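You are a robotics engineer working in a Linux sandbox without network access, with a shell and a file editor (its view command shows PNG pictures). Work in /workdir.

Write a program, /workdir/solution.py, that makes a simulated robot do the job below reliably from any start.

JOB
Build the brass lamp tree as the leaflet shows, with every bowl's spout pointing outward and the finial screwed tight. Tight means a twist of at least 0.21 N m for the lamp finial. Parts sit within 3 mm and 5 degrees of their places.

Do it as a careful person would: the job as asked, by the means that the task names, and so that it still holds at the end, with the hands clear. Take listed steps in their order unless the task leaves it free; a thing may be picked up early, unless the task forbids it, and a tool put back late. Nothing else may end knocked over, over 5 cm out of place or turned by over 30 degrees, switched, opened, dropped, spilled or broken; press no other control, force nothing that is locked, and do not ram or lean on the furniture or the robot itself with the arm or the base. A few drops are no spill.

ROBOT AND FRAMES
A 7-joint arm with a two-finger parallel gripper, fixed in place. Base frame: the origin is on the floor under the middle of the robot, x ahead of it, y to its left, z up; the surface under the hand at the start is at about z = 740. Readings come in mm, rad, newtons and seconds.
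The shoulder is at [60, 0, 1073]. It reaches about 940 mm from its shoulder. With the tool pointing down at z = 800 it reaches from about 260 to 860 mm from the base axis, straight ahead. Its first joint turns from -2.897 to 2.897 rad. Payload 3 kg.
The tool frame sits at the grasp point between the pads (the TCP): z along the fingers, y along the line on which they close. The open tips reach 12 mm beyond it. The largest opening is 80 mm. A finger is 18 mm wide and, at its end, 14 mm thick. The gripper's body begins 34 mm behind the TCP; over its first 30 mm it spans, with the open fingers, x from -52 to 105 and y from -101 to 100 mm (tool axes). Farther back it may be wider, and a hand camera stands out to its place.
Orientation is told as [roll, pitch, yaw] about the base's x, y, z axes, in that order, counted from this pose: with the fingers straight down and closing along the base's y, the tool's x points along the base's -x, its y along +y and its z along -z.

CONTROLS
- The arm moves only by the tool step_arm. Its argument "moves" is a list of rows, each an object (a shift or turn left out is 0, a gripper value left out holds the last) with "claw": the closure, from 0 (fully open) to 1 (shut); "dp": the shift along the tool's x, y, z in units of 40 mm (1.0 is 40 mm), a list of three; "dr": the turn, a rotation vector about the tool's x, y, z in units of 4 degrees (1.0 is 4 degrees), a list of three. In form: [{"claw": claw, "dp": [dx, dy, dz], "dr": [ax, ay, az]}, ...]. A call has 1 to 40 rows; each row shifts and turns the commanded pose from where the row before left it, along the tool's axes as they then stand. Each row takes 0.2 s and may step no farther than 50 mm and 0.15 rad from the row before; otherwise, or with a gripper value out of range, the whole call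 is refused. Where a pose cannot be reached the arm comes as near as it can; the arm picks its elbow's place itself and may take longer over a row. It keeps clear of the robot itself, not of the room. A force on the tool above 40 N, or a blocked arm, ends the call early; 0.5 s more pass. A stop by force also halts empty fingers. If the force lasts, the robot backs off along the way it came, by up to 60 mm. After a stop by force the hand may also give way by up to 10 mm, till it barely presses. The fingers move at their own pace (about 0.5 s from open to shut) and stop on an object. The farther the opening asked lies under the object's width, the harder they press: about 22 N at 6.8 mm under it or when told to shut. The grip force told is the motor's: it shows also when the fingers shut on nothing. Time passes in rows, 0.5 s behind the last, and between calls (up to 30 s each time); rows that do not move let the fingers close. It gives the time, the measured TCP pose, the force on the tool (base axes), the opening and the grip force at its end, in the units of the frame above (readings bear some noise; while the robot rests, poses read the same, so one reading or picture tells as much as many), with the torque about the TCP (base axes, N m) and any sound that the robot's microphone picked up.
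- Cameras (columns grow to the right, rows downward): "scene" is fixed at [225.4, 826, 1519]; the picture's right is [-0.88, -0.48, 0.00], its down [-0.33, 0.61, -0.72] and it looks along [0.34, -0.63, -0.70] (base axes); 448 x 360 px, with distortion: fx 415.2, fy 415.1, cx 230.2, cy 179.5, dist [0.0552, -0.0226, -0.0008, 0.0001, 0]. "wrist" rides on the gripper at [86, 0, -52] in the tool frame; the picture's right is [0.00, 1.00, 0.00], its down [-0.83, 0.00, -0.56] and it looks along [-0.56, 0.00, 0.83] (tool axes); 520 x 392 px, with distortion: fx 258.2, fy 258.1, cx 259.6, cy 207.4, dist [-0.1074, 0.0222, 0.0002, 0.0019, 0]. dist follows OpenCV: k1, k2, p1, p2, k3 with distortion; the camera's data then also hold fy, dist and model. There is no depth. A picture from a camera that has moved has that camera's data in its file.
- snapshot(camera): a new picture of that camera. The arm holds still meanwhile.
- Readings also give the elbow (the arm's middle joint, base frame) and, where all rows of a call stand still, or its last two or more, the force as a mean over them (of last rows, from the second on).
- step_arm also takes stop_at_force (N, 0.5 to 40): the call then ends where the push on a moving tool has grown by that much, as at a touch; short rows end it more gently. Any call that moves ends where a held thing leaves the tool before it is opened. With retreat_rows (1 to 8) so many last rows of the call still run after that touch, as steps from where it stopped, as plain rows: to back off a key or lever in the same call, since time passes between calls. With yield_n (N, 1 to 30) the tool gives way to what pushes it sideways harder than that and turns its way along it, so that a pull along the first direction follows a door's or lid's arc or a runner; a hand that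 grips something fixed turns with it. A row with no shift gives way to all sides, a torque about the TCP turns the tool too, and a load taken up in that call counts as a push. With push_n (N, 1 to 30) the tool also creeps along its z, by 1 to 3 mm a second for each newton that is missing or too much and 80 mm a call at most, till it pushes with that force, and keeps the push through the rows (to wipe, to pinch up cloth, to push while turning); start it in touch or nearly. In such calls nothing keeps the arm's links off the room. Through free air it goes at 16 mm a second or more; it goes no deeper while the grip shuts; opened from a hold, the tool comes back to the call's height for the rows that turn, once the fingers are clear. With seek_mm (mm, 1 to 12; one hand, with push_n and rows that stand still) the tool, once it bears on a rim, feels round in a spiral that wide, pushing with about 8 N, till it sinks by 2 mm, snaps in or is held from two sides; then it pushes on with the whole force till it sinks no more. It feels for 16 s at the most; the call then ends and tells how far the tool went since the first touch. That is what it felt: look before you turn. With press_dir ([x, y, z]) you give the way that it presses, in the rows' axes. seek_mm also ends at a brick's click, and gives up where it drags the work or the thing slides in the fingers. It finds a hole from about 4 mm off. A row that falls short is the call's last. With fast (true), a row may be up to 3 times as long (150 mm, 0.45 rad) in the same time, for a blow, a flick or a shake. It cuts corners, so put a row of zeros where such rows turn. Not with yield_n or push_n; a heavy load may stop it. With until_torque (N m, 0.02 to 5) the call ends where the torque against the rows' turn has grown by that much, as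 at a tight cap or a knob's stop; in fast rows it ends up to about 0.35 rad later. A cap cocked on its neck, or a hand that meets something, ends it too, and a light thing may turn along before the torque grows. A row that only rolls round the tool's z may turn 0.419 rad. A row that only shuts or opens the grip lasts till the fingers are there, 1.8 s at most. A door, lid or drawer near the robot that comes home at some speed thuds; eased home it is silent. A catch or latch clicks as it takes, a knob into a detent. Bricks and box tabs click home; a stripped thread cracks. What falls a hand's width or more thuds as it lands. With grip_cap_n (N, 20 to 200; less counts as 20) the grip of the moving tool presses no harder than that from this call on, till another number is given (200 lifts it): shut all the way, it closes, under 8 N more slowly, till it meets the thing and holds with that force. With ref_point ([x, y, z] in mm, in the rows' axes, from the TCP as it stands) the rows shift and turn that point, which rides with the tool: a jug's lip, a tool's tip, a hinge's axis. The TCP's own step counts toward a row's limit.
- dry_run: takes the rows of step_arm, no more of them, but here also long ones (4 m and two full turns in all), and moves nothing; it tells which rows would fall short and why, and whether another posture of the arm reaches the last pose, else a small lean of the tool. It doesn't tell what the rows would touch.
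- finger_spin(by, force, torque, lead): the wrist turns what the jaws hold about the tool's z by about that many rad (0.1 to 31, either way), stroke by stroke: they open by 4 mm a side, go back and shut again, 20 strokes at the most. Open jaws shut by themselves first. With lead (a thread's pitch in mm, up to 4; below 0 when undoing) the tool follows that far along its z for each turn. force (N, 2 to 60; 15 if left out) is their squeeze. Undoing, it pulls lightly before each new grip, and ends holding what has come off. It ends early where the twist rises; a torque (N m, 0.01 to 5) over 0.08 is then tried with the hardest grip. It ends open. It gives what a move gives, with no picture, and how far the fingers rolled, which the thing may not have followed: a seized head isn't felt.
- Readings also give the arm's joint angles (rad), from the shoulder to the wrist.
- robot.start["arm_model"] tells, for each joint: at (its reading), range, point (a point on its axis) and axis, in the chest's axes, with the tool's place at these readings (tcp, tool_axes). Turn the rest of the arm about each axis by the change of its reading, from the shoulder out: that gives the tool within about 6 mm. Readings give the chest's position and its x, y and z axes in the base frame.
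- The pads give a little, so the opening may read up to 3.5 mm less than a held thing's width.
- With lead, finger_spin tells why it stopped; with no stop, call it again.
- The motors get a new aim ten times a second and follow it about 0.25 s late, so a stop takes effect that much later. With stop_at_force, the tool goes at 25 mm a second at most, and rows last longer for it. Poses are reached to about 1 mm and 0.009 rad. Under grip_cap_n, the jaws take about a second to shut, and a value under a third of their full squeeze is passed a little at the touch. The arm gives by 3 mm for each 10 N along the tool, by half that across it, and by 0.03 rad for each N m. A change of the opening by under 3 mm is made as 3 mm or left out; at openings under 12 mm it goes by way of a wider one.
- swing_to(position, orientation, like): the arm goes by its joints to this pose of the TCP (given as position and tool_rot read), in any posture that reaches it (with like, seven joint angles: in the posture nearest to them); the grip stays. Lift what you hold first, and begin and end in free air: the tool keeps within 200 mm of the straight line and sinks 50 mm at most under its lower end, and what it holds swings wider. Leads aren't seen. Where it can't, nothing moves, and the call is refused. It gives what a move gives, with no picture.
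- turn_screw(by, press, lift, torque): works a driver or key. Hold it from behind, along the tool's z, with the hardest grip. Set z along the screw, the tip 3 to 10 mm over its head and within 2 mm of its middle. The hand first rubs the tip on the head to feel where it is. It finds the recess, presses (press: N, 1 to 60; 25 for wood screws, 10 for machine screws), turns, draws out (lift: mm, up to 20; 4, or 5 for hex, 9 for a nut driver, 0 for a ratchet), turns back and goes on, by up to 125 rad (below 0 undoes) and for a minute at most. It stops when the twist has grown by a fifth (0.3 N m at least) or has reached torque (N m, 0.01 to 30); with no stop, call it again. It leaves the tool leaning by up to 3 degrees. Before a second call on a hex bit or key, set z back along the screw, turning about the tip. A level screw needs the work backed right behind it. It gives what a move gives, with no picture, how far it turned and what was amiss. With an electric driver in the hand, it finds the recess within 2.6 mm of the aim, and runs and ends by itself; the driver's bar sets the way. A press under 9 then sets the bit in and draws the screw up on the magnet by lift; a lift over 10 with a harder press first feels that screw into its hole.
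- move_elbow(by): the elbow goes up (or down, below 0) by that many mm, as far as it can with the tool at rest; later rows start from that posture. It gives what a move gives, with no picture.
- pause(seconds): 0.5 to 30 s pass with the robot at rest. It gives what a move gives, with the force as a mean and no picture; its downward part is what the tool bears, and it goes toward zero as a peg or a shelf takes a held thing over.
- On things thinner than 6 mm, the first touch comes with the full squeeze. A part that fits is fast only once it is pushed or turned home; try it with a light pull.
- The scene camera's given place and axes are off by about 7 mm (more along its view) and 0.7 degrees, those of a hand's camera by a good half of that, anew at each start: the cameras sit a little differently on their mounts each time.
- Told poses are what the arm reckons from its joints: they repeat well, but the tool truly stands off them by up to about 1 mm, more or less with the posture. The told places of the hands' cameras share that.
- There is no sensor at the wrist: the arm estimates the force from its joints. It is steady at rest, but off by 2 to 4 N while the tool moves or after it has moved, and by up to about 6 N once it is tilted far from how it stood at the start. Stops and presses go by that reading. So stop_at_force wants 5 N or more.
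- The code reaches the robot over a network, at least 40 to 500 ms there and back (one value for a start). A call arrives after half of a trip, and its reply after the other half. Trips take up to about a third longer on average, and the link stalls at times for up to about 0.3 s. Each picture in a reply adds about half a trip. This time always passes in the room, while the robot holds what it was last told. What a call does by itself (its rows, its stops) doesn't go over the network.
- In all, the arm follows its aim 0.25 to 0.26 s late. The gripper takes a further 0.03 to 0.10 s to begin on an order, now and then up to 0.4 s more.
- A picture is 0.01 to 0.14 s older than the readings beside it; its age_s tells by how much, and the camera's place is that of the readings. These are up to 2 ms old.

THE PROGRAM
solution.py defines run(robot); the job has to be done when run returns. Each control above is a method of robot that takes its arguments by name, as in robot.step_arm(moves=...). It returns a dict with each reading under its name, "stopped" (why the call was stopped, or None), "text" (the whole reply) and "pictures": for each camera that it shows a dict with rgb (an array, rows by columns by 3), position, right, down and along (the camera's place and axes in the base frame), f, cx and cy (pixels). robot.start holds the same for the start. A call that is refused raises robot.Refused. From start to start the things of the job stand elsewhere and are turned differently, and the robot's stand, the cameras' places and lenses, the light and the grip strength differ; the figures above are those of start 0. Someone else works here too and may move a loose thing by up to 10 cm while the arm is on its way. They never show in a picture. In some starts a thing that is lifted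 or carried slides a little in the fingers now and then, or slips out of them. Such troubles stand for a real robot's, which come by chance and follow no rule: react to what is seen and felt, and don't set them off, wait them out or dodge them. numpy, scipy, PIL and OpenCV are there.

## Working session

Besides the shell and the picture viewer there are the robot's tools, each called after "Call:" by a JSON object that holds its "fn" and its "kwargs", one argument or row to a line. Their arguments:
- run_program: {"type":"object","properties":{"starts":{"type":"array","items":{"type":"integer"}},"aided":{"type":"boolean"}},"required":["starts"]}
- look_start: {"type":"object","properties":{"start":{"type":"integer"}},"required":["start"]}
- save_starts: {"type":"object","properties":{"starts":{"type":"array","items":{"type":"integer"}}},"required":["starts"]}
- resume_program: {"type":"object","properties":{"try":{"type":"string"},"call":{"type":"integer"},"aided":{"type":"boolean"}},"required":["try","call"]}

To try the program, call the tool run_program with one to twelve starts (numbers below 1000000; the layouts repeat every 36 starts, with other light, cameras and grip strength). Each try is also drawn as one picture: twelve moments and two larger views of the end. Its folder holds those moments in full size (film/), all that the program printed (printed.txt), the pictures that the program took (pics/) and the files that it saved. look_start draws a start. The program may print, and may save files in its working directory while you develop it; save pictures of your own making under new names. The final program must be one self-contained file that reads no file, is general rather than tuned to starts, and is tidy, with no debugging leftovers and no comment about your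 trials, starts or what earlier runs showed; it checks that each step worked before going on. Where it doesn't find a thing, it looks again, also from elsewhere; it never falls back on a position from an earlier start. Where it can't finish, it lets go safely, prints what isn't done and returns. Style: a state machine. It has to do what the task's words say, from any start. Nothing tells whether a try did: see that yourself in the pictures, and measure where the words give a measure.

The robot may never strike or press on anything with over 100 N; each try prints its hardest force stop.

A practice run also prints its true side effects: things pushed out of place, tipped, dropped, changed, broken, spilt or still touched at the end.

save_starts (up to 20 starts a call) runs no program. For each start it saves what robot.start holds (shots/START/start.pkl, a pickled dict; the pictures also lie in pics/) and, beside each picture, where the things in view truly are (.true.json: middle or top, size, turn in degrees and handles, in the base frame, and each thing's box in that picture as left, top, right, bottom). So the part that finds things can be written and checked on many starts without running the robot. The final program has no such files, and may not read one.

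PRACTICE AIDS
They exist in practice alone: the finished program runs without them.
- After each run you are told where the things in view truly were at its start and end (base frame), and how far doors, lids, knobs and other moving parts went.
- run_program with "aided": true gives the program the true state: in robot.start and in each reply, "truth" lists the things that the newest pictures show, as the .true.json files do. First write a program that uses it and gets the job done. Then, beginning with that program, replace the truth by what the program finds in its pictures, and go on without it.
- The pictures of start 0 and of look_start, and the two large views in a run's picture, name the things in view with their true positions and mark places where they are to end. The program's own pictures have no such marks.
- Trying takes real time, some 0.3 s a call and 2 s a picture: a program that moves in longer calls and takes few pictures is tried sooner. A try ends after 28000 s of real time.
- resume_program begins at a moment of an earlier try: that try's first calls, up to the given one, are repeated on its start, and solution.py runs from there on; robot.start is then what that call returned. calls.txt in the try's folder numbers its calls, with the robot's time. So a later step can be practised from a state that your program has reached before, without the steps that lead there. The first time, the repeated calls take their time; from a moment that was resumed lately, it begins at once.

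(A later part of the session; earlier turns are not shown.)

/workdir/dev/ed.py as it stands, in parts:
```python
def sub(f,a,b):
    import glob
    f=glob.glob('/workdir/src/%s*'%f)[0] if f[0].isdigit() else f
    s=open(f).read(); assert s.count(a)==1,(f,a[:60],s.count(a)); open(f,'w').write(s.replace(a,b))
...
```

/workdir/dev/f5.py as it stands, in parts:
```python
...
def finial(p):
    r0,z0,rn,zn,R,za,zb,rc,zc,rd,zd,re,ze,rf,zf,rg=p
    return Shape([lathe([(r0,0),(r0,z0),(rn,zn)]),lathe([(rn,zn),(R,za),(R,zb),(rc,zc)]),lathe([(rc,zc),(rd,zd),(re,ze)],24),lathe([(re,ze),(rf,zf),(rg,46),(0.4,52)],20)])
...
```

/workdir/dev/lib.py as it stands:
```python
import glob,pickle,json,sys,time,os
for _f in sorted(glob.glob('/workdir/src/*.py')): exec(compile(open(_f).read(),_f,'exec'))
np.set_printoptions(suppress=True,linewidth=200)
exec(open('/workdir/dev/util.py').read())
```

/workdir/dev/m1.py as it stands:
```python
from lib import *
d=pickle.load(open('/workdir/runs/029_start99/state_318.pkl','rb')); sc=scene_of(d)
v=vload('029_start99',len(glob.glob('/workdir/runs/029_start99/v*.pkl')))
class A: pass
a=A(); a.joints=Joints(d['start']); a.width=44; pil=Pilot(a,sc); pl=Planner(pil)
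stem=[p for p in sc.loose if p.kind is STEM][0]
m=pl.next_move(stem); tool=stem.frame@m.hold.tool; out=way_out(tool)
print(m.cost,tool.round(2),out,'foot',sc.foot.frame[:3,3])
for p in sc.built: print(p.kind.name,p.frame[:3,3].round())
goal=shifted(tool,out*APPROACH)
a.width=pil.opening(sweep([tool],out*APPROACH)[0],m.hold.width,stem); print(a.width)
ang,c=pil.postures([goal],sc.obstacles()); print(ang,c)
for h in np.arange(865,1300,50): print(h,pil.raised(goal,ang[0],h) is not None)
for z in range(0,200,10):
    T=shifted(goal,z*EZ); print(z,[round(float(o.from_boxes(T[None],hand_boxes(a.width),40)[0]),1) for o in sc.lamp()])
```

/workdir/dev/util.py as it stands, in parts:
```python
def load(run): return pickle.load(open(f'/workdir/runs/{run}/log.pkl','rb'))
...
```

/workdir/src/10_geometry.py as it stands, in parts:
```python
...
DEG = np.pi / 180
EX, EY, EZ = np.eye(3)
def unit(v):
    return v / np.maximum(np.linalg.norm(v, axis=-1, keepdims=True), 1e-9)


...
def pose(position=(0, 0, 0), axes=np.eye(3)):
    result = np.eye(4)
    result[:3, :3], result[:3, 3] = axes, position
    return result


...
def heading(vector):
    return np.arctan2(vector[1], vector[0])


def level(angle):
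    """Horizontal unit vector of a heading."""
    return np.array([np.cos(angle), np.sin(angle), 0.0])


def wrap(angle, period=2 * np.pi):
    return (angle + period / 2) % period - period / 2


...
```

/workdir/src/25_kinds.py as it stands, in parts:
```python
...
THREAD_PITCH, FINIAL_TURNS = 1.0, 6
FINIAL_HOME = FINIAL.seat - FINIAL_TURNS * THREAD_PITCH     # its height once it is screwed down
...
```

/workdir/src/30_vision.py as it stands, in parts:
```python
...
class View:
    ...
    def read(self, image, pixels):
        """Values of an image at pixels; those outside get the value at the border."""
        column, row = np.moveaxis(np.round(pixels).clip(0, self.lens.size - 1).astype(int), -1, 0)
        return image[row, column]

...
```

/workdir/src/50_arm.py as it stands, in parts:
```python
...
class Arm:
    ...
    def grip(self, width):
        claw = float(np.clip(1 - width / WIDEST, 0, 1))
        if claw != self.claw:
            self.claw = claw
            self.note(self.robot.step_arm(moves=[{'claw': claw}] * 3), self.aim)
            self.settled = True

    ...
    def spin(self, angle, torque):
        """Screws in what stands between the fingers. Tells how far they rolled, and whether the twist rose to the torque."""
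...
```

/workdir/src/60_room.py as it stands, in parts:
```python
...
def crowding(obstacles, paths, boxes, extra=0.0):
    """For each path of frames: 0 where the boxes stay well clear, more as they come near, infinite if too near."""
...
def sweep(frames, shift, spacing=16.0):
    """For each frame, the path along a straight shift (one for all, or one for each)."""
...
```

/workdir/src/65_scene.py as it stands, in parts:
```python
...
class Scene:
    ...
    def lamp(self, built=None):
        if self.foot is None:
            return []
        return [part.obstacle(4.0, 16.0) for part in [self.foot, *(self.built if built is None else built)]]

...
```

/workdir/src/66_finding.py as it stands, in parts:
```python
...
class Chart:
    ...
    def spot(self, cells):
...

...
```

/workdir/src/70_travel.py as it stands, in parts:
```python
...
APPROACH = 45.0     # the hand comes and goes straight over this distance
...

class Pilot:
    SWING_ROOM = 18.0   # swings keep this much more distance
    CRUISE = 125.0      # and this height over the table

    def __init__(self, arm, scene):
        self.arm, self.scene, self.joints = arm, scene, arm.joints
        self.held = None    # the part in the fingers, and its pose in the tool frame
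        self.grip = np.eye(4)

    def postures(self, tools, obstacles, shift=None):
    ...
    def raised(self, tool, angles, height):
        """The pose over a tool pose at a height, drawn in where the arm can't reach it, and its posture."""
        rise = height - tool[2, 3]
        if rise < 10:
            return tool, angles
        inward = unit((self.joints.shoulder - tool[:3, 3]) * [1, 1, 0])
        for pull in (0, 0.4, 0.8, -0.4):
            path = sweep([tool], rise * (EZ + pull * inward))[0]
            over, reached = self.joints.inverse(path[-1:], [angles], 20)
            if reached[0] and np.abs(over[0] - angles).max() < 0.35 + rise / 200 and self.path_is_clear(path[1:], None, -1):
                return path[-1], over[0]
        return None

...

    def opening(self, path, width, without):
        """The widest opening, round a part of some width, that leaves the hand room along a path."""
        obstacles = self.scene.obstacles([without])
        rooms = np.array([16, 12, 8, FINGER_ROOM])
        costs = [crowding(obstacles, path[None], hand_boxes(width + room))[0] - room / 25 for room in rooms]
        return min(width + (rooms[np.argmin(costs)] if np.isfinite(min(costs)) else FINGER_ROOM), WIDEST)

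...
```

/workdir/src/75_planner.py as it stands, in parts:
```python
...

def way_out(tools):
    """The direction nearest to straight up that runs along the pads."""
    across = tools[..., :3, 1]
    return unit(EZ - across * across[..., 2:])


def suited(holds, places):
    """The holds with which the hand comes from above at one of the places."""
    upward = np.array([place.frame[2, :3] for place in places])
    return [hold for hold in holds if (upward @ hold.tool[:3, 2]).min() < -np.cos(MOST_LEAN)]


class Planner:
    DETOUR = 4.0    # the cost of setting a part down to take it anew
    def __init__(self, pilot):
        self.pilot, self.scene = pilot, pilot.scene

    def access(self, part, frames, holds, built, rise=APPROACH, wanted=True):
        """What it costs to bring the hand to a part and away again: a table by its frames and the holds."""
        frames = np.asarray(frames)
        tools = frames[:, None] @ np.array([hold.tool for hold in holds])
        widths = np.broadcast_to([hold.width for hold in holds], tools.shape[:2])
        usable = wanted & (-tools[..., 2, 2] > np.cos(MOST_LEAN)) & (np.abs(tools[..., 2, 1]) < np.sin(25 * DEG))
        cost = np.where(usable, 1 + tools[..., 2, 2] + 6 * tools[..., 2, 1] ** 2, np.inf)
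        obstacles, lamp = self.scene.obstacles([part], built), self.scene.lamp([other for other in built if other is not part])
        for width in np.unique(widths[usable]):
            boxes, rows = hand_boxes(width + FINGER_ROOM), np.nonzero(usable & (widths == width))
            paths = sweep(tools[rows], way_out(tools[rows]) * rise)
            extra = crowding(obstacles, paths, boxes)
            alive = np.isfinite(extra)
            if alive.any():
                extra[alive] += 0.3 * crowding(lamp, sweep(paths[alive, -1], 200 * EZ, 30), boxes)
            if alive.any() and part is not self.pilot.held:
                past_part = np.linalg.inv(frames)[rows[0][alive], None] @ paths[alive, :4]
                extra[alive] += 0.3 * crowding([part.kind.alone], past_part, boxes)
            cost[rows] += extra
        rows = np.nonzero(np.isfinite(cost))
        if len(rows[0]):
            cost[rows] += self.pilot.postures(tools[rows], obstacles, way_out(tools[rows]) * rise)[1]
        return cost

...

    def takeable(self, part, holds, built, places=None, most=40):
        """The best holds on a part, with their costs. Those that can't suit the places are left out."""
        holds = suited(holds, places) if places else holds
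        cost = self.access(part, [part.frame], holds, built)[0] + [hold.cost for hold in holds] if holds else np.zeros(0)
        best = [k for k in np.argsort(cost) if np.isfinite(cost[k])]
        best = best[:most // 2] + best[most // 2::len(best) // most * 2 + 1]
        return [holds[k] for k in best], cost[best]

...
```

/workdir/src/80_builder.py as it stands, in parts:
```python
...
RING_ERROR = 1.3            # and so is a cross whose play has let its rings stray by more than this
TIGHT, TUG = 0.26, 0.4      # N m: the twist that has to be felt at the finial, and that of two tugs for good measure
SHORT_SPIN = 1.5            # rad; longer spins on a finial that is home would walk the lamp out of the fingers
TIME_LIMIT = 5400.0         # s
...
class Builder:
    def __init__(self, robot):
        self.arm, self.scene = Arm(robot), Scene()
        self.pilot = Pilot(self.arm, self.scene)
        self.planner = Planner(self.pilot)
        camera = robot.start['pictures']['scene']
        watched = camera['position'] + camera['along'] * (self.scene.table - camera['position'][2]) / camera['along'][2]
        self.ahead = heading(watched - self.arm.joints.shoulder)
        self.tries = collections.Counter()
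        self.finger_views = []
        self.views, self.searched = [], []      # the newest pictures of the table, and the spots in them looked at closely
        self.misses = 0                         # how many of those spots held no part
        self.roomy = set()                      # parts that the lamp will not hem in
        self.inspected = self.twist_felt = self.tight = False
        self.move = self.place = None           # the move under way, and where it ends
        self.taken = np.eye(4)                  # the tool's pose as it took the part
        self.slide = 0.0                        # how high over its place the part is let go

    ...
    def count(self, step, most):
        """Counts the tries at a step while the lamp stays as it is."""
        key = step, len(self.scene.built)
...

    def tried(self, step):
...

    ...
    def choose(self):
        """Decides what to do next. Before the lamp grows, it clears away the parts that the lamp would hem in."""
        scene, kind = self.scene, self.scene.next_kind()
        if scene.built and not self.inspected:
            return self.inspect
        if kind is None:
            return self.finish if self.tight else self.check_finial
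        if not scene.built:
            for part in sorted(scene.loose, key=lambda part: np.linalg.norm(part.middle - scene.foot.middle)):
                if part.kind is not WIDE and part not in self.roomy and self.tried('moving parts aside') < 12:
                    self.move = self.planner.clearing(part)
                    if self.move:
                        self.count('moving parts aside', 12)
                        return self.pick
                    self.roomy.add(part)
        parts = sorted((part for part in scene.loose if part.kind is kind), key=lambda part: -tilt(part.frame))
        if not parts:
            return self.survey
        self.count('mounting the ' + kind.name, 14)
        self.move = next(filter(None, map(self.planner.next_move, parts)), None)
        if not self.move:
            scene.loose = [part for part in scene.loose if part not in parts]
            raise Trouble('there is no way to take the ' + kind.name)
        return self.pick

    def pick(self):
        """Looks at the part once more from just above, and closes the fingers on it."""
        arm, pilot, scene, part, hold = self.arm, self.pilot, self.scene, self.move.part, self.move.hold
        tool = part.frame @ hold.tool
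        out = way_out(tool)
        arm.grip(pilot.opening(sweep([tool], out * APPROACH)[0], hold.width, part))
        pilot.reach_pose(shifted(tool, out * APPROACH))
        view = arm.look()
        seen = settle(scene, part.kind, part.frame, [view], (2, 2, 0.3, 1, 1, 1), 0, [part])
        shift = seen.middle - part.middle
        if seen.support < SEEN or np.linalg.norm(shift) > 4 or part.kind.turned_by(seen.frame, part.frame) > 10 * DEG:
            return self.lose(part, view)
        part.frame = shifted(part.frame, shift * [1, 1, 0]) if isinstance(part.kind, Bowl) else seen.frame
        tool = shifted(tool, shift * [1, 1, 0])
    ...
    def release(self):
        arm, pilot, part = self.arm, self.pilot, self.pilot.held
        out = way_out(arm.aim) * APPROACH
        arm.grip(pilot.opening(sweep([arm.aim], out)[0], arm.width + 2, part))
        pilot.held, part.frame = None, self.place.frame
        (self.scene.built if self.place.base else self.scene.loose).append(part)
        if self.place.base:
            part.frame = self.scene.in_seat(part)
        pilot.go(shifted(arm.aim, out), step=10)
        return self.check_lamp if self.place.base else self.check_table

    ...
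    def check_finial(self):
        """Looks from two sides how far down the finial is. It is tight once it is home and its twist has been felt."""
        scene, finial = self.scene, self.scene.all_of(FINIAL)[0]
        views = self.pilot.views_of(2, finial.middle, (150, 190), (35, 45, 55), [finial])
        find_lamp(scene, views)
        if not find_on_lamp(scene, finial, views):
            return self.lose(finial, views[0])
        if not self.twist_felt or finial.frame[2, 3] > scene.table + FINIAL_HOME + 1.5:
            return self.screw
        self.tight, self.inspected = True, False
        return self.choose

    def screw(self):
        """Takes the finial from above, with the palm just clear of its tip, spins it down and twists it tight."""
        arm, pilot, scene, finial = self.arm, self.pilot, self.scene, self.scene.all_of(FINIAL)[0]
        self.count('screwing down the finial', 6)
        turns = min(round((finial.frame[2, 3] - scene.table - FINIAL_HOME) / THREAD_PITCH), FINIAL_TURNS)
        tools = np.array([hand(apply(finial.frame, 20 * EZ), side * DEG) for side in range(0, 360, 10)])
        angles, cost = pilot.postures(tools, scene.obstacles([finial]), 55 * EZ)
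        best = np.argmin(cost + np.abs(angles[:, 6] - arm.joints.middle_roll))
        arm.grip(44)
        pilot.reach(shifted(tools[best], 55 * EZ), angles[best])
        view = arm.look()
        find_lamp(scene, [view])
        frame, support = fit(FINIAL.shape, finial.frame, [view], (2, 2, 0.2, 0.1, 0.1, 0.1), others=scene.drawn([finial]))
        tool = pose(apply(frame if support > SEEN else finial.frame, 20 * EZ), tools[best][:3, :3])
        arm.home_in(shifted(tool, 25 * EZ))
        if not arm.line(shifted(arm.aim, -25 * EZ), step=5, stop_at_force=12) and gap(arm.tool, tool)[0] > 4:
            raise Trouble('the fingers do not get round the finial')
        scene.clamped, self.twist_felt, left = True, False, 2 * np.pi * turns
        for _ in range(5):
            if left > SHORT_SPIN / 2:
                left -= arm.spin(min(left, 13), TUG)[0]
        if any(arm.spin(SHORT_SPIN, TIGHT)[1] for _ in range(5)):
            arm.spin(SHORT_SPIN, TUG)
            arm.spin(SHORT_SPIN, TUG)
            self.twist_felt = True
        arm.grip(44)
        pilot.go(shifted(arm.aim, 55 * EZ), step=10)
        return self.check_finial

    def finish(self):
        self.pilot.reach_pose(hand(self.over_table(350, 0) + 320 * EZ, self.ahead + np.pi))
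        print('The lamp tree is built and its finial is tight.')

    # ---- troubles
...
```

```bash
cd /workdir/dev; W=200 ./lg 029 97 990 1001 | grep "lamp"; echo; W=200 ./lg 029 97 1790 2000 | grep "lamp v" | cut -c1-90| head -50; cat > m3.py <<'EOF'
from lib import *
run=sys.argv[1]
for n in map(int,sys.argv[2:]):
    d=pickle.load(open(f'/workdir/runs/{run}/v%03d.pkl'%n,'rb'))
    ft=[t for t in d['truth'] if 'foot' in t['name']][0]
    print(n,ft['yaw'],[(t['name'][:4],round(wrap(t['yaw']-ft['yaw']-(45 if t['name'][:3] in('cop','nar') else 0),90),1)) for t in d['truth'] if 'bowl' in t['name'] or 'cross' in t['name']])
EOF
python m3.py 029_start97 111 120 123 126 129 132 162
```

```text
 lamp v109 copper bowl True [0. 0. 0.] t0.0 y0.3 x0.2 s0.34
 990 c541 check_lamp v109-109 cpu0 
 lamp v111 brass bowl True [0. 0. 0.] t0.0 y-1.6 x-0.1 s0.61
 lamp v111 brass bowl True [0. 0. 0.] t0.0 y0.7 x-0.1 s0.66
 lamp v111 brass bowl True [0. 0. 0.] t0.0 y-1.5 x-0.1 s0.62
 lamp v111 brass bowl True [0. 0. 0.] t0.0 y-0.3 x-0.1 s0.56
 lamp v111 copper bowl True [0. 0. 0.] t0.0 y-0.4 x-0.1 s0.39
 lamp v111 copper bowl True [0. 0. 0.] t0.0 y0.7 x-0.1 s0.45
 lamp v111 copper bowl True [0. 0. 0.] t0.0 y1.3 x-0.1 s0.44
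 lamp v111 copper bowl True [0. 0. 0.] t0.0 y1.4 x-0.1 s0.54
1000 c549 choose v cpu0 finial [175.2 -450.6 761.3 y120.3 t112.4@-60] cost 2.0 L47/0 w29 own 0.6 to lamp

 lamp v134 brass bowl True [0. 0. 0.] t0.0 y-0.3 x0.3 s0.52
 lamp v134 brass bowl True [0. 0. 0.] t0.0 y2.3 x0.3 s0.53
 lamp v134 brass bowl True [0. 0. 0.] t0.0 y-0.4 x0.3 s0.59
 lamp v134 brass bowl True [0. 0. 0.] t0.0 y1.7 x0.3 s0.47
 lamp v134 copper bowl True [0. 0. 0.] t0.0 y3.6 x-0.3 s0.54
 lamp v136 copper bowl True [0. 0. 0.] t0.0 y3.2 x-0.3 s0.54
 lamp v139 copper bowl True [0. 0. 0.] t0.0 y1.4 x-0.3 s0.55
1827 c715 check_lamp v139-139 cpu0 
 lamp v141 brass bowl True [0. 0. 0.] t0.0 y-0.7 x0.5 s0.60
 lamp v141 brass bowl True [0. 0. 0.] t0.0 y2.5 x0.5 s0.49
 lamp v141 brass bowl True [0. 0. 0.] t0.0 y-0.2 x0.5 s0.57
 lamp v141 brass bowl True [0. 0. 0.] t0.0 y2.0 x0.5 s0.45
 lamp v141 copper bowl True [0. 0. 0.] t0.0 y4.6 x-0.6 s0.57
 lamp v143 copper bowl True [0. 0. 0.] t0.0 y4.2 x-0.6 s0.60
 lamp v146 copper bowl True [0. 0. 0.] t0.0 y0.9 x-0.6 s0.60
1872 c741 check_lamp v146-146 cpu0 
 lamp v148 brass bowl True [0. 0. 0.] t0.0 y-0.3 x0.2 s0.52
 lamp v148 brass bowl True [0. 0. 0.] t0.0 y2.1 x0.2 s0.59
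 lamp v148 brass bowl True [0. 0. 0.] t0.0 y0.2 x0.2 s0.62
 lamp v148 brass bowl True [0. 0. 0.] t0.0 y2.2 x0.2 s0.55
 lamp v148 copper bowl True [0. 0. 0.] t0.0 y3.7 x-0.4 s0.63
 lamp v150 copper bowl True [0. 0. 0.] t0.0 y3.7 x-0.4 s0.41
 lamp v153 copper bowl True [0. 0. 0.] t0.0 y1.0 x-0.4 s0.52
1925 c770 check_lamp v153-153 cpu0 
 lamp v155 brass bowl True [0. 0. 0.] t0.0 y0.6 x0.1 s0.48
 lamp v155 brass bowl True [0. 0. 0.] t0.0 y1.9 x0.1 s0.62
 lamp v155 brass bowl True [0. 0. 0.] t0.0 y-0.1 x0.1 s0.53
 lamp v155 brass bowl True [0. 0. 0.] t0.0 y1.2 x0.1 s0.61
 lamp v155 copper bowl True [0. 0. 0.] t0.0 y5.9 x-0.3 s0.52
 lamp v157 copper bowl True [0. 0. 0.] t0.0 y6.1 x-0.3 s0.49
 lamp v160 copper bowl True [0. 0. 0.] t0.0 y-0.7 x-0.3 s0.36
1974 c799 check_lamp v160-160 cpu0 
 lamp v162 brass bowl True [0. 0. 0.] t0.0 y0.3 x0.3 s0.61
 lamp v162 brass bowl True [0. 0. 0.] t0.0 y2.7 x0.3 s0.54
 lamp v162 brass bowl True [0. 0. 0.] t0.0 y0.5 x0.3 s0.62
 lamp v162 brass bowl True [0. 0. 0.] t0.0 y0.6 x0.3 s0.63
 lamp v162 copper bowl True [0. 0. 0.] t0.0 y0.2 x-0.2 s0.61
 lamp v162 copper bowl True [0. 0. 0.] t0.0 y1.2 x-0.2 s0.62
 lamp v162 copper bowl True [0. 0. 0.] t0.0 y1.2 x-0.2 s0.52
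 lamp v162 copper bowl True [0. 0. 0.] t0.0 y-1.3 x-0.2 s0.58
111 31.0 [('bras', -1.0), ('bras', -1.0), ('bras', -1.0), ('bras', 0.0), ('copp', 0.0), ('copp', 1.0), ('copp', 0.0), ('copp', 0.0), ('wide', 0.0), ('narr', 0.0), ('bras', 14.0), ('copp', -31.0)]
120 31.0 [('bras', -1.0), ('bras', -1.0), ('bras', -1.0), ('bras', 0.0), ('copp', 0.0), ('copp', 0.0), ('copp', 0.0), ('copp', 0.0), ('wide', -1.0), ('narr', -1.0), ('bras', 14.0), ('copp', -31.0)]
123 29.0 [('bras', 0.0), ('bras', 0.0), ('bras', 0.0), ('bras', 1.0), ('copp', 1.0), ('copp', 1.0), ('copp', 0.0), ('copp', 2.0), ('wide', 0.0), ('narr', -1.0), ('copp', -29.0), ('bras', 16.0)]
126 27.0 [('bras', 0.0), ('bras', 0.0), ('bras', 0.0), ('bras', 1.0), ('copp', 1.0), ('copp', 2.0), ('copp', 1.0), ('copp', 3.0), ('wide', 0.0), ('narr', -1.0), ('copp', -27.0), ('bras', 18.0)]
129 26.0 [('bras', 0.0), ('bras', 0.0), ('bras', 0.0), ('bras', 1.0), ('copp', 2.0), ('copp', 2.0), ('copp', 2.0), ('copp', 3.0), ('wide', -1.0), ('narr', -1.0), ('copp', -26.0), ('bras', 19.0)]
132 24.0 [('bras', 1.0), ('bras', 1.0), ('bras', 1.0), ('bras', 2.0), ('copp', 3.0), ('copp', 3.0), ('copp', 3.0), ('copp', 5.0), ('wide', 0.0), ('narr', -1.0), ('copp', -24.0), ('bras', 21.0)]
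162 24.0 [('bras', 1.0), ('bras', 1.0), ('bras', 1.0), ('bras', 2.0), ('copp', 1.0), ('copp', 1.0), ('copp', 0.0), ('copp', -2.0), ('wide', 0.0), ('narr', -1.0), ('copp', -24.0), ('bras', 21.0)]
```

```bash
cd /workdir/dev; for s in 75 79 80 83 86 87 88 94 97 105 106; do echo -n "$s: table $(grep 'sight_foot v' ../runs/029_start$s/log.txt | tail -1 | sed 's/.*\[//' | awk '{print $3}') "; grep SPIN ../runs/029_start$s/log.txt | head -6 | tail -4 | sed -e "s/.*lead': 1.0} //" -e 's/the twist at the wrist rose to the torque asked for/T/' -e 's/None/-/' | awk '{printf "%s %s n%s z%s t%s | ",$1,$2,$3,$6,$7} END{print ""}'; done; grep -n -A14 "^FINIAL" ../src/20_shapes.py ../src/25_kinds.py | cut -c1-200 | head -50
```

```text
75: table 739.7 - 11.694 n6 z947.7] t1316.0 | T 0.297 n2 z948.1] t1328.7 | - 1.501 n2 z948.3] t1337.5 | - 1.501 n2 z948.7] t1350.8 | 
79: table 739.1 - 11.694 n6 z948.6] t1194.7 | - 1.501 n2 z948.4] t1203.1 | - 1.501 n2 z948.8] t1222.0 | - 1.501 n4 z948.5] t1259.2 | 
80: table 739.9 - 11.694 n6 z951.6] t1062.3 | T 0.035 n2 z951.5] t1073.6 | - 1.501 n2 z951.7] t1081.4 | - 1.501 n2 z952.0] t1094.7 | 
83: table 739.6 - 11.694 n6 z950.9] t1762.2 | T 0.297 n2 z950.8] t1774.8 | - 1.501 n2 z950.7] t1783.5 | - 1.501 n2 z951.3] t1798.4 | 
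86: table 740.0 - 11.694 n6 z950.1] t1458.8 | T 0.942 n2 z950.2] t1475.4 | - 1.501 n2 z950.4] t1484.0 | - 1.501 n2 z950.4] t1499.1 | 
87: table 739.0 - 11.694 n6 z949.6] t1243.7 | T 0.716 n2 z949.6] t1258.4 | - 1.501 n2 z949.5] t1267.3 | - 1.501 n2 z949.5] t1281.7 | 
88: table 739.4 - 11.694 n6 z949.9] t1527.2 | T 0.035 n2 z949.9] t1539.2 | - 1.501 n2 z949.8] t1547.3 | - 1.501 n2 z950.0] t1561.7 | 
94: table 740.3 - 11.694 n5 z949.9] t1298.2 | T 1.047 n2 z949.6] t1321.8 | - 1.501 n2 z949.7] t1338.3 | - 1.501 n2 z949.5] t1361.1 | 
97: table 739.5 - 11.694 n6 z951.2] t1214.6 | - 1.501 n2 z951.3] t1223.8 | - 1.501 n3 z951.6] t1245.8 | - 1.501 n2 z951.4] t1260.5 | 
105: table 739.6 - 11.694 n6 z950.6] t1382.4 | T 0.471 n2 z950.4] t1395.9 | - 1.501 n2 z950.7] t1404.2 | - 1.501 n2 z951.0] t1418.6 | 
106: table 739.5 - 11.694 n6 z949.0] t1154.3 | T 0.192 n2 z948.9] t1166.5 | - 1.501 n2 z949.0] t1175.2 | - 1.501 n2 z949.3] t1190.0 | 
../src/25_kinds.py:110:FINIAL = Kind('finial', finial_shape(), grasps(15, 29, range(0, 360, 15), range(-140, 141, 5), (0, 4, 7)),
../src/25_kinds.py-111-              15, (0, 90, 110), seat=196)
../src/25_kinds.py-112-THREAD_PITCH, FINIAL_TURNS = 1.0, 6
../src/25_kinds.py:113:FINIAL_HOME = FINIAL.seat - FINIAL_TURNS * THREAD_PITCH     # its height once it is screwed down
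../src/25_kinds.py-114-KINDS = (WIDE, BRASS, STEM, NARROW, COPPER, FINIAL)     # in the leaflet's order
../src/25_kinds.py-115-
../src/25_kinds.py-116-
```

```bash
cd /workdir; cat dev/ed.py; cat > /tmp/e1.py <<'EOF'
exec(open('dev/ed.py').read())
sub('70','''        """The pose over a tool pose at a height, drawn in where the arm can't reach it, and its posture."""
        rise = height - tool[2, 3]
        if rise < 10:
            return tool, angles
        inward = unit((self.joints.shoulder - tool[:3, 3]) * [1, 1, 0])
        for pull in (0, 0.4, 0.8, -0.4):
            path = sweep([tool], rise * (EZ + pull * inward))[0]
''','''        """The pose over a tool pose at a height, and its posture. Where need be, the way up slants."""
        rise = height - tool[2, 3]
        if rise < 10:
            return tool, angles
        inward = heading(self.joints.shoulder - tool[:3, 3])
        slants = [(0, 0), (0.4, 0), (0.8, 0), (0.4, 180), *itertools.product((0.4, 0.8), (45, -45, 90, -90, 135, -135))]
        for slant, side in slants:
            path = sweep([tool], rise * (EZ + slant * level(inward + side * DEG)), 12)[0]
''')
sub('70','''    def opening(self, path, width, without):
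        """The widest opening, round a part of some width, that leaves the hand room along a path."""
        obstacles = self.scene.obstacles([without])
''','''    def opening(self, tool, width, without):
        """The widest opening, round a part of some width, that leaves the hand room on its way from and to a pose."""
        obstacles, path = self.scene.obstacles([without]), sweep([tool], way_out(tool) * APPROACH)[0]
        path = np.vstack([path, way_up(path[-1:])[0]])
''')
sub('75','''def way_out(tools):
    """The direction nearest to straight up that runs along the pads."""
    across = tools[..., :3, 1]
    return unit(EZ - across * across[..., 2:])


''','')
sub('70','''class Pilot:
''','''def way_out(tools):
    """The direction nearest to straight up that runs along the pads."""
    across = tools[..., :3, 1]
    return unit(EZ - across * across[..., 2:])


def way_up(tools):
    """The paths straight up past the lamp."""
    return sweep(tools, 200 * EZ, 12)


class Pilot:
''')
sub('75',"crowding(lamp, sweep(paths[alive, -1], 200 * EZ, 30), boxes)","crowding(lamp, way_up(paths[alive, -1]), boxes)")
sub('80',"arm.grip(pilot.opening(sweep([tool], out * APPROACH)[0], hold.width, part))","self.planner.used.append(tool)\n        arm.grip(pilot.opening(tool, hold.width, part))")
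sub('80',"arm.grip(pilot.opening(sweep([arm.aim], out)[0], arm.width + 2, part))","arm.grip(pilot.opening(arm.aim, arm.width + 2, part))")
sub('75','''        self.pilot, self.scene = pilot, pilot.scene
''','''        self.pilot, self.scene = pilot, pilot.scene
        self.used = []      # the tool poses of the grasps so far
''')
sub('75','''        cost = self.access(part, [part.frame], holds, built)[0] + [hold.cost for hold in holds] if holds else np.zeros(0)
        best =''','''        if not holds:
            return [], np.zeros(0)
        cost = self.access(part, [part.frame], holds, built)[0] + self.disfavour(part, holds)
        best =''')
sub('75','''    def takeable(self''','''    def disfavour(self, part, holds):
        """What speaks against holds: their own cost, and that the like has been tried on the same spot."""
        tools = part.frame @ np.array([hold.tool for hold in holds])
        cost = np.array([hold.cost for hold in holds], float)
        for used in self.used:
            near = np.linalg.norm(tools[:, :3, 3] - used[:3, 3], axis=1) < 10
            cost += near & ((tools[:, :3, :3] * used[:3, :3]).sum((1, 2)) > 1 + 2 * np.cos(22 * DEG))
        return cost

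    def takeable(self''')
sub('80','''TIGHT, TUG = 0.26, 0.4      # N m: the twist that has to be felt at the finial, and that of two tugs for good measure
''','''TIGHT, FIRM, TUG = 0.23, 0.26, 0.4      # N m: the least twist to be felt at the finial, the first asked, and the last
''')
sub('80',"        self.inspected = self.twist_felt = self.tight = False\n","        self.inspected = self.twist_felt = self.screwed = self.tight = False\n")
sub('80',"return self.finish if self.tight else self.check_finial","return self.finish if self.screwed else self.check_finial")
sub('80','''        if not self.twist_felt or finial.frame[2, 3] > scene.table + FINIAL_HOME + 1.5:
            return self.screw
        self.tight, self.inspected = True, False
        return self.choose
''','''        self.tight = self.twist_felt and not self.turns_left(finial)
        if not self.tight and self.tried('screwing down the finial') < 7:
            return self.screw
        self.screwed, self.inspected = True, False
        return self.choose

    def turns_left(self, finial):
        """How many turns the finial stands over its home; none if that is too little to be seen."""
        height = finial.frame[2, 3] - self.scene.table - FINIAL_HOME
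        return min(round(height / THREAD_PITCH), FINIAL_TURNS) if height > 1.5 else 0
''')
sub('80','''        self.count('screwing down the finial', 6)
        turns = min(round((finial.frame[2, 3] - scene.table - FINIAL_HOME) / THREAD_PITCH), FINIAL_TURNS)
''','''        twist = FIRM if self.count('screwing down the finial', 7) == 1 else TIGHT
''')
sub('80',"True, False, 2 * np.pi * turns","True, False, 2 * np.pi * self.turns_left(finial)")
sub('80',"arm.spin(SHORT_SPIN, TIGHT)","arm.spin(SHORT_SPIN, twist)")
sub('80','''        print('The lamp tree is built and its finial is tight.')
''','''        print('The lamp tree is built, %s.' % ('and its finial is tight' if self.tight else 'but its finial is not tight'))
''')
EOF
python /tmp/e1.py; cd dev; sed -i 's/pil.opening(sweep(\[tool\],out\*APPROACH)\[0\],/pil.opening(tool,/' m1.py; python m1.py | head -24; cat pl.py
```

```text
def sub(f,a,b):
    import glob
    f=glob.glob('/workdir/src/%s*'%f)[0] if f[0].isdigit() else f
    s=open(f).read(); assert s.count(a)==1,(f,a[:60],s.count(a)); open(f,'w').write(s.replace(a,b))
def between(f,a,b,new):
    import glob
    f=glob.glob('/workdir/src/%s*'%f)[0] if f[0].isdigit() else f
    s=open(f).read(); assert s.count(a)==1,(f,a,s.count(a)); i=s.index(a); j=s.index(b,i+len(a)); open(f,'w').write(s[:i]+new+s[j:])
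7.891395892942166 [[ -0.14   0.98  -0.1  677.16]
 [  0.81   0.17   0.56  -4.86]
 [  0.57  -0.    -0.82 761.66]
 [  0.     0.     0.     1.  ]] [0. 0. 1.] foot [629.58569657 108.68357299 739.96853421]
wide cross [630. 109. 830.]
brass bowl [613.  22. 832.]
brass bowl [543. 126. 832.]
brass bowl [716.  92. 832.]
brass bowl [646. 195. 832.]
48.0
[[-0.31096626  0.71731428  0.19061296  1.76530086  0.55808853  0.96169083  0.85087292]] [0.04022961]
865 True
915 True
965 True
1015 True
1065 True
1115 True
1165 True
1215 True
1265 True
0 [40.0, 31.5, 17.9, 40.0, 40.0, 40.0]
10 [40.0, 29.0, 13.6, 40.0, 40.0, 40.0]
20 [40.0, 25.1, 15.5, 40.0, 40.0, 40.0]
30 [40.0, 23.4, 16.8, 40.0, 40.0, 40.0]
exec(open('/workdir/dev/lib.py').read())
KK={k.name:k for k in KINDS}
class FakeArm:
    def __init__(s,start): s.joints=Joints(start); s.width=80
def scene_of(d):
    sc=Scene(); sc.table=d['table']; sc.outline,sc.boards,sc.leaflet=d['outline'],d['boards'],d['leaflet']; sc.foot=Part(FOOT,d['foot'])
    sc.loose=[Part(KK[k],f) for k,f in d['loose']]; sc.built=[Part(KK[k],f) for k,f in d['built']]; sc.furnish(); return sc,Planner(Pilot(FakeArm(d['start']),sc))
def ts(T): return '%d/%d'%(np.arccos(min(1,-T[2,2]))/DEG*np.sign(T[2,0]+1e-6),abs(np.arcsin(T[2,1]))/DEG)
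def act(sc,P,m,t0,tag=''):
    c,sl=P.placing(m.part,m.places,[m.hold],sc.built); k=c[:,0].argmin(); pl=m.places[k]; p=m.part
    s='%s%s(%d):%.1f %s>%s%s%s %.0fs'%(tag,p.kind.name[:2],tilt(p.frame)/DEG+.5,m.cost,ts(p.frame@m.hold.tool),ts(pl.frame@m.hold.tool),' sl%d'%sl[k,0] if sl[k,0] else '',(' askew' if pl.cost else '') if pl.base else ' TABLE',time.time()-t0)
    p.frame=pl.frame
    if pl.base:
        sc.loose.remove(p); 
        if isinstance(p.kind,Bowl): p.frame=min(sc.seats(p.kind,sc.built),key=lambda q:gap(q.frame,pl.frame)[0]).frame
        sc.built.append(p)
    elif isinstance(p.kind,Bowl) and tilt(p.frame)>1.3: p.frame=p.kind.resting(np.array([*p.middle[:2],740]),heading(p.frame[:3,2]),p.kind.tilts[1],-heading(-p.frame[2,:2]))
    return s
if __name__=='__main__':
  for n in sys.argv[1:]:
    sc,P=scene_of(pickle.load(open('/workdir/scenes/%02d.pkl'%int(n),'rb'))); o=[]; T0=time.time()
    todo=sorted([p for p in sc.loose if p.kind is not WIDE],key=lambda p:np.linalg.norm(p.middle-sc.foot.middle))
    while todo:
        t0=time.time(); m=P.clearing(todo[0])
        if m: o.append(act(sc,P,m,t0,'CLEAR '))
        if not m or m.part is todo[0]: todo.pop(0)
    for kind in KINDS:
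        for _ in range(8):
            c=sorted([p for p in sc.loose if p.kind is kind],key=lambda p:-tilt(p.frame))
            if not c: break
            t0=time.time(); m=next(filter(None,map(P.next_move,c)),None)
            if not m:
                o.append('**FAIL %s %s**'%(kind.name,ps(c[0].frame))); sc.loose.remove(c[0]); sc.built.append(Part(kind,sc.seats(kind,sc.built)[0].frame)); continue
            s=act(sc,P,m,t0)
            if m.cost>2.5 or not isinstance(kind,Bowl): o.append(s)
    print(n,'[%.0fs]'%(time.time()-T0),' | '.join(o),flush=True)
```

```bash
cd /workdir; cat src/00_head.py src/10_geometry.py src/20_shapes.py src/25_kinds.py
```

```text
"""Builds the brass lamp tree: wide cross, brass bowls, stem, narrow cross, copper bowls, finial."""
import collections
import contextlib
import copy
import functools
import itertools
import typing

import cv2
import numpy as np
from scipy.spatial import ConvexHull
from scipy.spatial.transform import Rotation

# --------------------------------------------------------------------------
# Geometry. Lengths are in mm, angles in rad, a pose is a 4 x 4 matrix.
# --------------------------------------------------------------------------
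DEG = np.pi / 180
EX, EY, EZ = np.eye(3)


def unit(v):
    return v / np.maximum(np.linalg.norm(v, axis=-1, keepdims=True), 1e-9)


def turn(vector):
    """Rotation matrix of a rotation vector."""
    return cv2.Rodrigues(np.asarray(vector, float))[0]


def turn_vector(matrix):
    return Rotation.from_matrix(matrix).as_rotvec()


def pose(position=(0, 0, 0), axes=np.eye(3)):
    result = np.eye(4)
    result[:3, :3], result[:3, 3] = axes, position
    return result


def spin(angle, axis=EZ):
    return pose(axes=turn(axis * angle))


def inverse(frame):
    return pose(-frame[:3, :3].T @ frame[:3, 3], frame[:3, :3].T)


def apply(frame, points):
    return np.asarray(points, float) @ frame[:3, :3].T + frame[:3, 3]


def shifted(frame, shift):
    return pose(frame[:3, 3] + shift, frame[:3, :3])


def turned(frame, vector, pivot):
    """The frame turned by a rotation vector about a point."""
    axes = turn(vector)
    return pose(pivot + axes @ (frame[:3, 3] - pivot), axes @ frame[:3, :3])


def heading(vector):
    return np.arctan2(vector[1], vector[0])


def level(angle):
    """Horizontal unit vector of a heading."""
    return np.array([np.cos(angle), np.sin(angle), 0.0])


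def wrap(angle, period=2 * np.pi):
    return (angle + period / 2) % period - period / 2


def tilt(frame):
    return np.arccos(np.clip(frame[2, 2], -1, 1))


def gap(a, b):
    """Distance and angle between two poses."""
    return np.linalg.norm(a[:3, 3] - b[:3, 3]), np.linalg.norm(turn_vector(a[:3, :3] @ b[:3, :3].T))


def between(a, b, share):
    axes = turn(share * turn_vector(b[:3, :3] @ a[:3, :3].T)) @ a[:3, :3]
    return pose(a[:3, 3] + share * (b[:3, 3] - a[:3, 3]), axes)


# --------------------------------------------------------------------------
# Shapes of the things, as convex pieces plus the creases that show on them.
# --------------------------------------------------------------------------
SHOULDER, ROD_TOP = 90.0, 204.0     # heights on the foot
RING_TOP, PEG = 12.0, 10.0          # height of a cross's rings, length of a bowl's peg


def circle(radius, z, count=32):
    angles = np.arange(count + 1) * 2 * np.pi / count
    radius *= 1 + (np.pi / count) ** 2 / 3
    return np.c_[radius * np.cos(angles), radius * np.sin(angles), np.full(count + 1, z)]


def square(half, z):
    return np.array([[1, 1, 0], [-1, 1, 0], [-1, -1, 0], [1, -1, 0], [1, 1, 0]]) * half + EZ * z


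def lathe(*profile, count=32):
    return np.vstack([circle(radius, z, count)[:-1] for radius, z in profile])


def tube(start, end, radius):
    """A round bar between two points of the xz plane."""
    start, end = np.array([start[0], 0, start[1]]), np.array([end[0], 0, end[1]])
    along = unit(end - start)
    ring = circle(radius, 0, 10)[:-1] @ np.array([np.cross(EY, along), EY, along])
    return np.vstack([start + ring, end + ring])


def cuboid(low, high):
    return np.array(list(itertools.product(*zip(low, high))), float)


class Shape:
    def __init__(self, pieces, creases=()):
        """Creases are pairs of a polyline and the way it faces (None: seen from all sides)."""
        self.points, self.creases = np.vstack(pieces or [line for line, _ in creases]), creases
        ends = np.cumsum([0] + [len(piece) for piece in pieces])
        self.pieces = [np.arange(a, b) for a, b in zip(ends, ends[1:])]
        self.middle = (self.points.min(0) + self.points.max(0)) / 2
        self.radius = np.linalg.norm(self.points - self.middle, axis=1).max()

    def marks(self, eye):
        """The lines that show within the outline, seen from a point of the shape's frame."""
        return [line for line, facing in self.creases if facing is None or unit(eye - line.mean(0)) @ facing > 0.15]

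    @functools.cache
    def skin(self, spacing=4.0):
        """Points spread over the surface."""
        spread = []
        for piece in self.pieces:
            points = self.points[piece]
            for a, b, c in points[ConvexHull(points).simplices]:
                count = int(np.linalg.norm([b - a, c - a, c - b], axis=1).max() / (0.75 * spacing)) + 1
                u, v = np.mgrid[:count + 1, :count + 1].reshape(2, -1, 1) / count
                spread.append((a + u * (b - a) + v * (c - a))[(u + v)[:, 0] <= 1])
        spread = np.vstack(spread)
        spread = spread[np.argsort(-np.linalg.norm(spread - self.middle, axis=1))]
        return spread[np.unique(np.round(spread / spacing), axis=0, return_index=True)[1]]


@functools.cache
def rod_shape(bottom):
    """The foot's rod, as far as it stands over a height."""
    thread = lathe((2.8, max(bottom, 186)), (2.8, ROD_TOP - 1), (2, ROD_TOP), count=12)
    if bottom > 180:
        return Shape([thread])
    corners = [(np.array([corner + (bottom + 5) * EZ, corner + 180 * EZ]), unit(corner)) for corner in square(3.95, 0)[:4]]
    return Shape([thread, np.vstack([square(4, bottom), square(4, 182.5), square(2.3, 188.5)])], corners)


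def foot_shape():
    rod = rod_shape(SHOULDER)
    base = [lathe((73.1, 7.3), (73.1, 8.3), (55, 16), (19, 48), count=48), lathe((10, 52), (19, 74), (11, 84)),
            lathe((15, 87.5), (15, SHOULDER)), cuboid((-4, -4, 84), (4, 4, SHOULDER + 3))]
    return Shape(base + [rod.points[piece] for piece in rod.pieces], rod.creases + [(circle(15, SHOULDER), EZ)])


def cross_shape(span, height, bends, hole_turn):
    pieces = [lathe((13.1, 0), (13.1, height), count=24), lathe((13, 10), (14.3, 12), (13, 14), count=24)]
    creases = [(circle(13, height), EZ), (apply(spin(hole_turn), square(4.15, height)), EZ)]
    path = [(12, 5), (bends[0], 8.8), (bends[1], 3.9), (span - 7, 5.8)]
    for quarter in range(4):
        arm = spin(quarter * np.pi / 2)
        ring = arm @ pose((span, 0, 0))
        pieces += [apply(arm, tube(a, b, 3.05)) for a, b in zip(path, path[1:])]
        pieces += [apply(ring, lathe((7.6, 0.7), (9, 10), (9, RING_TOP), count=20))]
        creases += [(apply(ring, circle(9, RING_TOP, 20)), EZ), (apply(ring, circle(4.2, RING_TOP - 1, 16)), EZ)]
    return Shape(pieces, creases)


class BowlShape(Shape):
    """The origin is the tip of the peg, and the spout points along x."""
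    HEIGHTS = np.array([10, 12, 15, 19, 24, 26.8])
    WICK_RADIUS = 1.35

    def __init__(self, radii, spout):
        self.radii, self.spout, rim = np.array(radii), spout, radii[-1]
        start, knee, tip = (-3.3, 2.7, 16.5), (0.52 * rim, 0, 17.7), (rim + spout - 1.3, 0, 28.2)
        self.wick = [np.linspace(start, knee, 9), np.linspace(knee, tip, 11)[:-1]]
        sectors = [(-12, -6, 0, 6, 12), (12, 20), (20, 30), (30, 45), (-12, -20), (-20, -30), (-30, -45)]
        pieces = [lathe(*zip(radii, self.HEIGHTS)), lathe((2.4, 0), (3.9, 2), (3.9, PEG + 1), count=16),
                  tube(self.wick[1][6, ::2], tip[::2], self.WICK_RADIUS)]
        pieces += [np.vstack([self.meridian(a * DEG) for a in sector] + [[12 * EZ, 26 * EZ]]) for sector in sectors]
        self.lip = np.array([self.meridian(a * DEG)[-1] for a in range(9, 352, 6)])
        inner_lip = self.lip + 1.2 * np.cross(EZ, unit(np.gradient(self.lip, axis=0))) + 0.2 * EZ
        along = unit(np.subtract(tip, knee))
        wick_end = apply(pose(tip, np.c_[np.cross(EY, along), EY, along]), circle(self.WICK_RADIUS, 0, 8))
        super().__init__(pieces, [(inner_lip, EZ), (wick_end, along)])

    def meridian(self, angle):
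        bulge = self.spout * np.exp(-(wrap(angle) / (19 * DEG)) ** 2) * ((self.HEIGHTS - PEG) / 17) ** 1.7
        return (self.radii + bulge)[:, None] * level(angle) + self.HEIGHTS[:, None] * EZ

    def marks(self, eye):
        lines = super().marks(eye)
        if unit(eye - 27 * EZ)[2] > 0.15:
            near = unit(self.lip * [1, 1, 0]) @ unit(eye - 27 * EZ) > 0.3
            lines += [pair for pair, both in zip(np.stack([self.lip[:-1], self.lip[1:]], 1), near[:-1] & near[1:]) if both]
            for run in self.wick:
                rays = eye - run
                at_rim = run + rays * (27 - run[:, 2:]) / rays[:, 2:]
                room = self.radii[-1] - 2 + self.spout * np.exp(-(heading(at_rim.T) / (19 * DEG)) ** 2)
                aside = unit(np.cross(run[-1] - run[0], rays[0])) * self.WICK_RADIUS
                shown = run[np.linalg.norm(at_rim[:, :2], axis=1) < room]
                lines += [shown + aside, shown - aside] if len(shown) > 1 else []
        return lines


def stem_shape():
    return Shape([lathe((13, 0), (14, 2), (10, 7.3)),
                  lathe((10, 7.3), (14.6, 15), (16, 25), (14.6, 35), (10, 42.7)),
                  lathe((10, 42.7), (14, 48), (13, 50))],
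                 [(circle(radius, z), side) for radius in (13, 6.75) for z, side in ((0, -EZ), (50, EZ))])


def finial_shape():
    return Shape([lathe((12.4, 0), (12.4, 3), (9.5, 5)),
                  lathe((9.5, 5), (14.5, 9), (14.5, 20.3), (7.7, 27)),
                  lathe((7.7, 27), (11, 29.6), (5.3, 31.6), count=24),
                  lathe((5.3, 31.6), (8, 38.4), (4.4, 46), (0.4, 52), count=20)],
                 [(circle(12.4, 0), -EZ)])


def finger_shape(width):
    """Both fingers in the tool frame, at an opening."""
    pieces = [cuboid((-9, 0, -6.5), (9, 14.4, 11)),
              np.vstack([cuboid((-9, 8, -6.5), (9, 15.7, -6)), cuboid((-10.5, 16, -23), (10.5, 25.3, -22))]),
              cuboid((-10.5, 1, -36), (10.5, 25.3, -20))]
    edges = np.array([[(8.6, 13.17, 9.91), (5.76, 2.17, 11.71)], [(8.91, 14.31, 8.05), (9.02, 14.35, -5.34)],
                      [(9.14, 16.44, -7.45), (10.34, 24.56, -21.51)], [(10.48, 25.31, -24.08), (10.56, 25.21, -30.2)],
                      [(9.04, 9.36, 7.2), (9.0, 9.46, -4.88)], [(-8.95, 6.82, -6.02), (-8.88, 1.44, -5.44)],
                      [(-9.07, 8.78, -7.43), (-9.59, 12.36, -13.85)], [(8.11, 7.96, -6.31), (-7.06, 8.05, -6.17)]])
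    sides = [np.array([1, side, 1]) for side in (1, -1)]
    out = EY * width / 2
    return (Shape([(piece + out) * side for piece in pieces for side in sides]),
            Shape([], [((edge + out) * side, None) for edge in edges for side in sides]))


FOOT_SHAPE = foot_shape()


# --------------------------------------------------------------------------
# The kinds of part: how they can lie, and how the hand can hold them.
# --------------------------------------------------------------------------
TOOL_DOWN = np.diag([-1.0, 1.0, -1.0])


def hand(position, side, lean=0.0):
    """A tool pose with the camera towards the heading 'side'. A lean above 0 lifts the camera's side."""
    return pose(position, turn(EZ * (side + np.pi)) @ turn(EY * lean) @ TOOL_DOWN)


class Grasp(typing.NamedTuple):
    tool: np.ndarray    # the tool's pose in the part's frame
    width: float        # of the part between the pads
    cost: float


def grasps(height, width, sides, leans, backs=(0,), cost=0.0):
    """Grasps across a part's axis. The tool may stand back, so that it holds nearer its tips."""
    return [Grasp(hand(EZ * height, side * DEG, lean * DEG) @ pose(-EZ * back), width, cost + back / 12)
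            for side in sides for lean in leans for back in backs]


def pinch(shape, tool):
    """The grasp that the pads get on a shape from a tool pose. It costs the more, the more it relies on friction."""
    points = apply(inverse(tool), shape.skin(1.2))
    beyond = np.maximum(np.abs(points[:, 0]) - 8, np.abs(points[:, 2] - 2) - 8.5)
    between_pads, around = points[beyond < 0], points[beyond < 3]
    if not len(between_pads):
        return Grasp(tool, 0, np.inf)
    low, high = between_pads[:, 1].min(), between_pads[:, 1].max()
    left, right = between_pads[between_pads[:, 1] < low + 0.4], between_pads[between_pads[:, 1] > high - 0.4]
    askew = np.linalg.norm(left[:, None, ::2] - right[:, ::2], axis=2).min() / (high - low + 1)
    slope = max(around[:, 1].max() - high, low - around[:, 1].min()) / 3
    return Grasp(tool @ pose(EY * (high + low) / 2), np.ceil((high - low) / 2 - 0.3) * 2, (askew / 0.2) ** 2 + (slope / 0.5) ** 2)


class Kind:
    def __init__(self, name, shape, holds, waist, tilts=(0,), symmetry=0, metal='brass', count=1, seat=0.0):
        """Waist: the height at which it is best held. Tilts: those it comes to rest at. Symmetry: so many equal
        turns about its axis, 0 if it is round. Seat: its height on the foot, or on the cross that carries it."""
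        self.name, self.shape, self.holds, self.tilts = name, shape, holds, np.array(tilts) * DEG
        self.waist, self.symmetry, self.metal, self.count, self.seat = waist, symmetry, metal, count, seat
        self.boxes = np.array([[shape.points.min(0), shape.points.max(0)]])

    def lowest(self, frame):
        return apply(frame, self.shape.points)[:, 2].min()

    def resting(self, spot, side, lying, roll=0.0):
        """Its pose on a spot of a level surface, with its top tilted by 'lying' towards the heading 'side'."""
        frame = spin(side) @ spin(lying, EY) @ spin(roll)
        middle = apply(frame, self.shape.middle * EZ)
        return shifted(frame, spot - [middle[0], middle[1], self.lowest(frame)])

    def rests(self):
        """All the ways it may rest at the origin, in coarse steps."""
        rolls = np.arange(0, 360, 20) * DEG / self.symmetry if self.symmetry else [0]
        return [self.resting(np.zeros(3), side * DEG, lying, roll) for lying in self.tilts
                for side in (range(0, 360, 20) if np.sin(lying) > 0.1 else [0]) for roll in rolls]

    def alone(self):
        """The part as an obstacle in its own frame."""
        return Obstacle(self.shape.skin(), 0.8, 4)

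    def pinches(self, frame):
        """Grasps from above at any angle to its axis: good enough to take it out of a tight spot."""
        waist = apply(frame, EZ * self.waist)
        holds = [pinch(self.shape, inverse(frame) @ hand(waist, side * DEG, lean * DEG) @ spin(roll * DEG, EX) @ pose(-EZ * back))
                 for side in range(0, 360, 10) for lean in range(-25, 46, 10) for roll in range(-20, 21, 10) for back in (1, 4, 7)]
        return [hold._replace(cost=hold.cost + 2) for hold in holds if hold.cost < 2.5]

    def turned_by(self, a, b):
        """How far two of its poses are turned against each other, its symmetry aside."""
        if not self.symmetry:
            return np.arccos(np.clip(a[:3, 2] @ b[:3, 2], -1, 1))
        return min(gap(a @ spin(2 * np.pi * k / self.symmetry), b)[1] for k in range(self.symmetry))


class Cross(Kind):
    def __init__(self, name, span, height, bends, hole_turn, seat):
        leans = (-25, -12, 0, 15, 30, 40, 45, 50, 55)
        holds = grasps(20, 28, range(45, 360, 90), leans) + grasps(height + 1, 26, range(0, 360, 15), leans, cost=1.2)
        super().__init__(name, cross_shape(span, height, bends, hole_turn), holds, height - 4, symmetry=4, seat=seat)
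        self.span, self.hole_turn, reach = span, hole_turn, span + 9
        self.boxes = np.array([[(-reach, -9, 0), (reach, 9, RING_TOP)], [(-9, -reach, 0), (9, reach, RING_TOP)],
                               [(-13, -13, 0), (13, 13, height)]])


class Bowl(Kind):
    def __init__(self, metal, radii, spout, tipped, cross):
        shape, holds = BowlShape(radii, spout), []
        for side in range(0, 360, 10):
            upright, on_spout = pinch(shape, hand(EZ * 22, side * DEG)), min((wrap(side, 180) / 52) ** 4, 2.5)
            holds += [Grasp(shifted(hold.tool, upright.tool[:3, 3]), hold.width, hold.cost + on_spout + (hold.tool[:2, 2] ** 2).sum())
                      for hold in grasps(0, upright.width, [side], range(-60, 61, 10), (0, 4))]
        super().__init__(metal + ' bowl', shape, holds, 22, (0, tipped, 88, 180), 1, metal, 4, RING_TOP - PEG)
        self.cross = cross
        self.peg_holds = [Grasp(hand(EZ * 3.5, side * DEG, lean * DEG) @ pose((-6 * np.sign(lean), 0, -9)), 8, 0)
                          for side in range(0, 360, 15) for lean in (-130, -125, -120, 140, 145, 150)]


FOOT = Kind('foot', FOOT_SHAPE, [], 0, symmetry=4)
WIDE = Cross('wide cross', 88, 26, (33.7, 61.6), 0, seat=SHOULDER)
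BRASS = Bowl('brass', (8.4, 14.2, 18.5, 20.2, 20.7, 20.7), 8, 43, WIDE)
STEM = Kind('stem', stem_shape(), grasps(25, 32, range(0, 360, 15), range(-140, 141, 10), (0, 4)), 25, (0, 90), seat=116)
NARROW = Cross('narrow cross', 60, 24, (25.6, 41), np.pi / 4, seat=166)
COPPER = Bowl('copper', (7.9, 12.1, 15.1, 17.1, 17.4, 17.2), 7.1, 50, NARROW)
FINIAL = Kind('finial', finial_shape(), grasps(15, 29, range(0, 360, 15), range(-140, 141, 5), (0, 4, 7)),
              15, (0, 90, 110), seat=196)
THREAD_PITCH, FINIAL_TURNS = 1.0, 6
FINIAL_HOME = FINIAL.seat - FINIAL_TURNS * THREAD_PITCH     # its height once it is screwed down
KINDS = (WIDE, BRASS, STEM, NARROW, COPPER, FINIAL)     # in the leaflet's order
```

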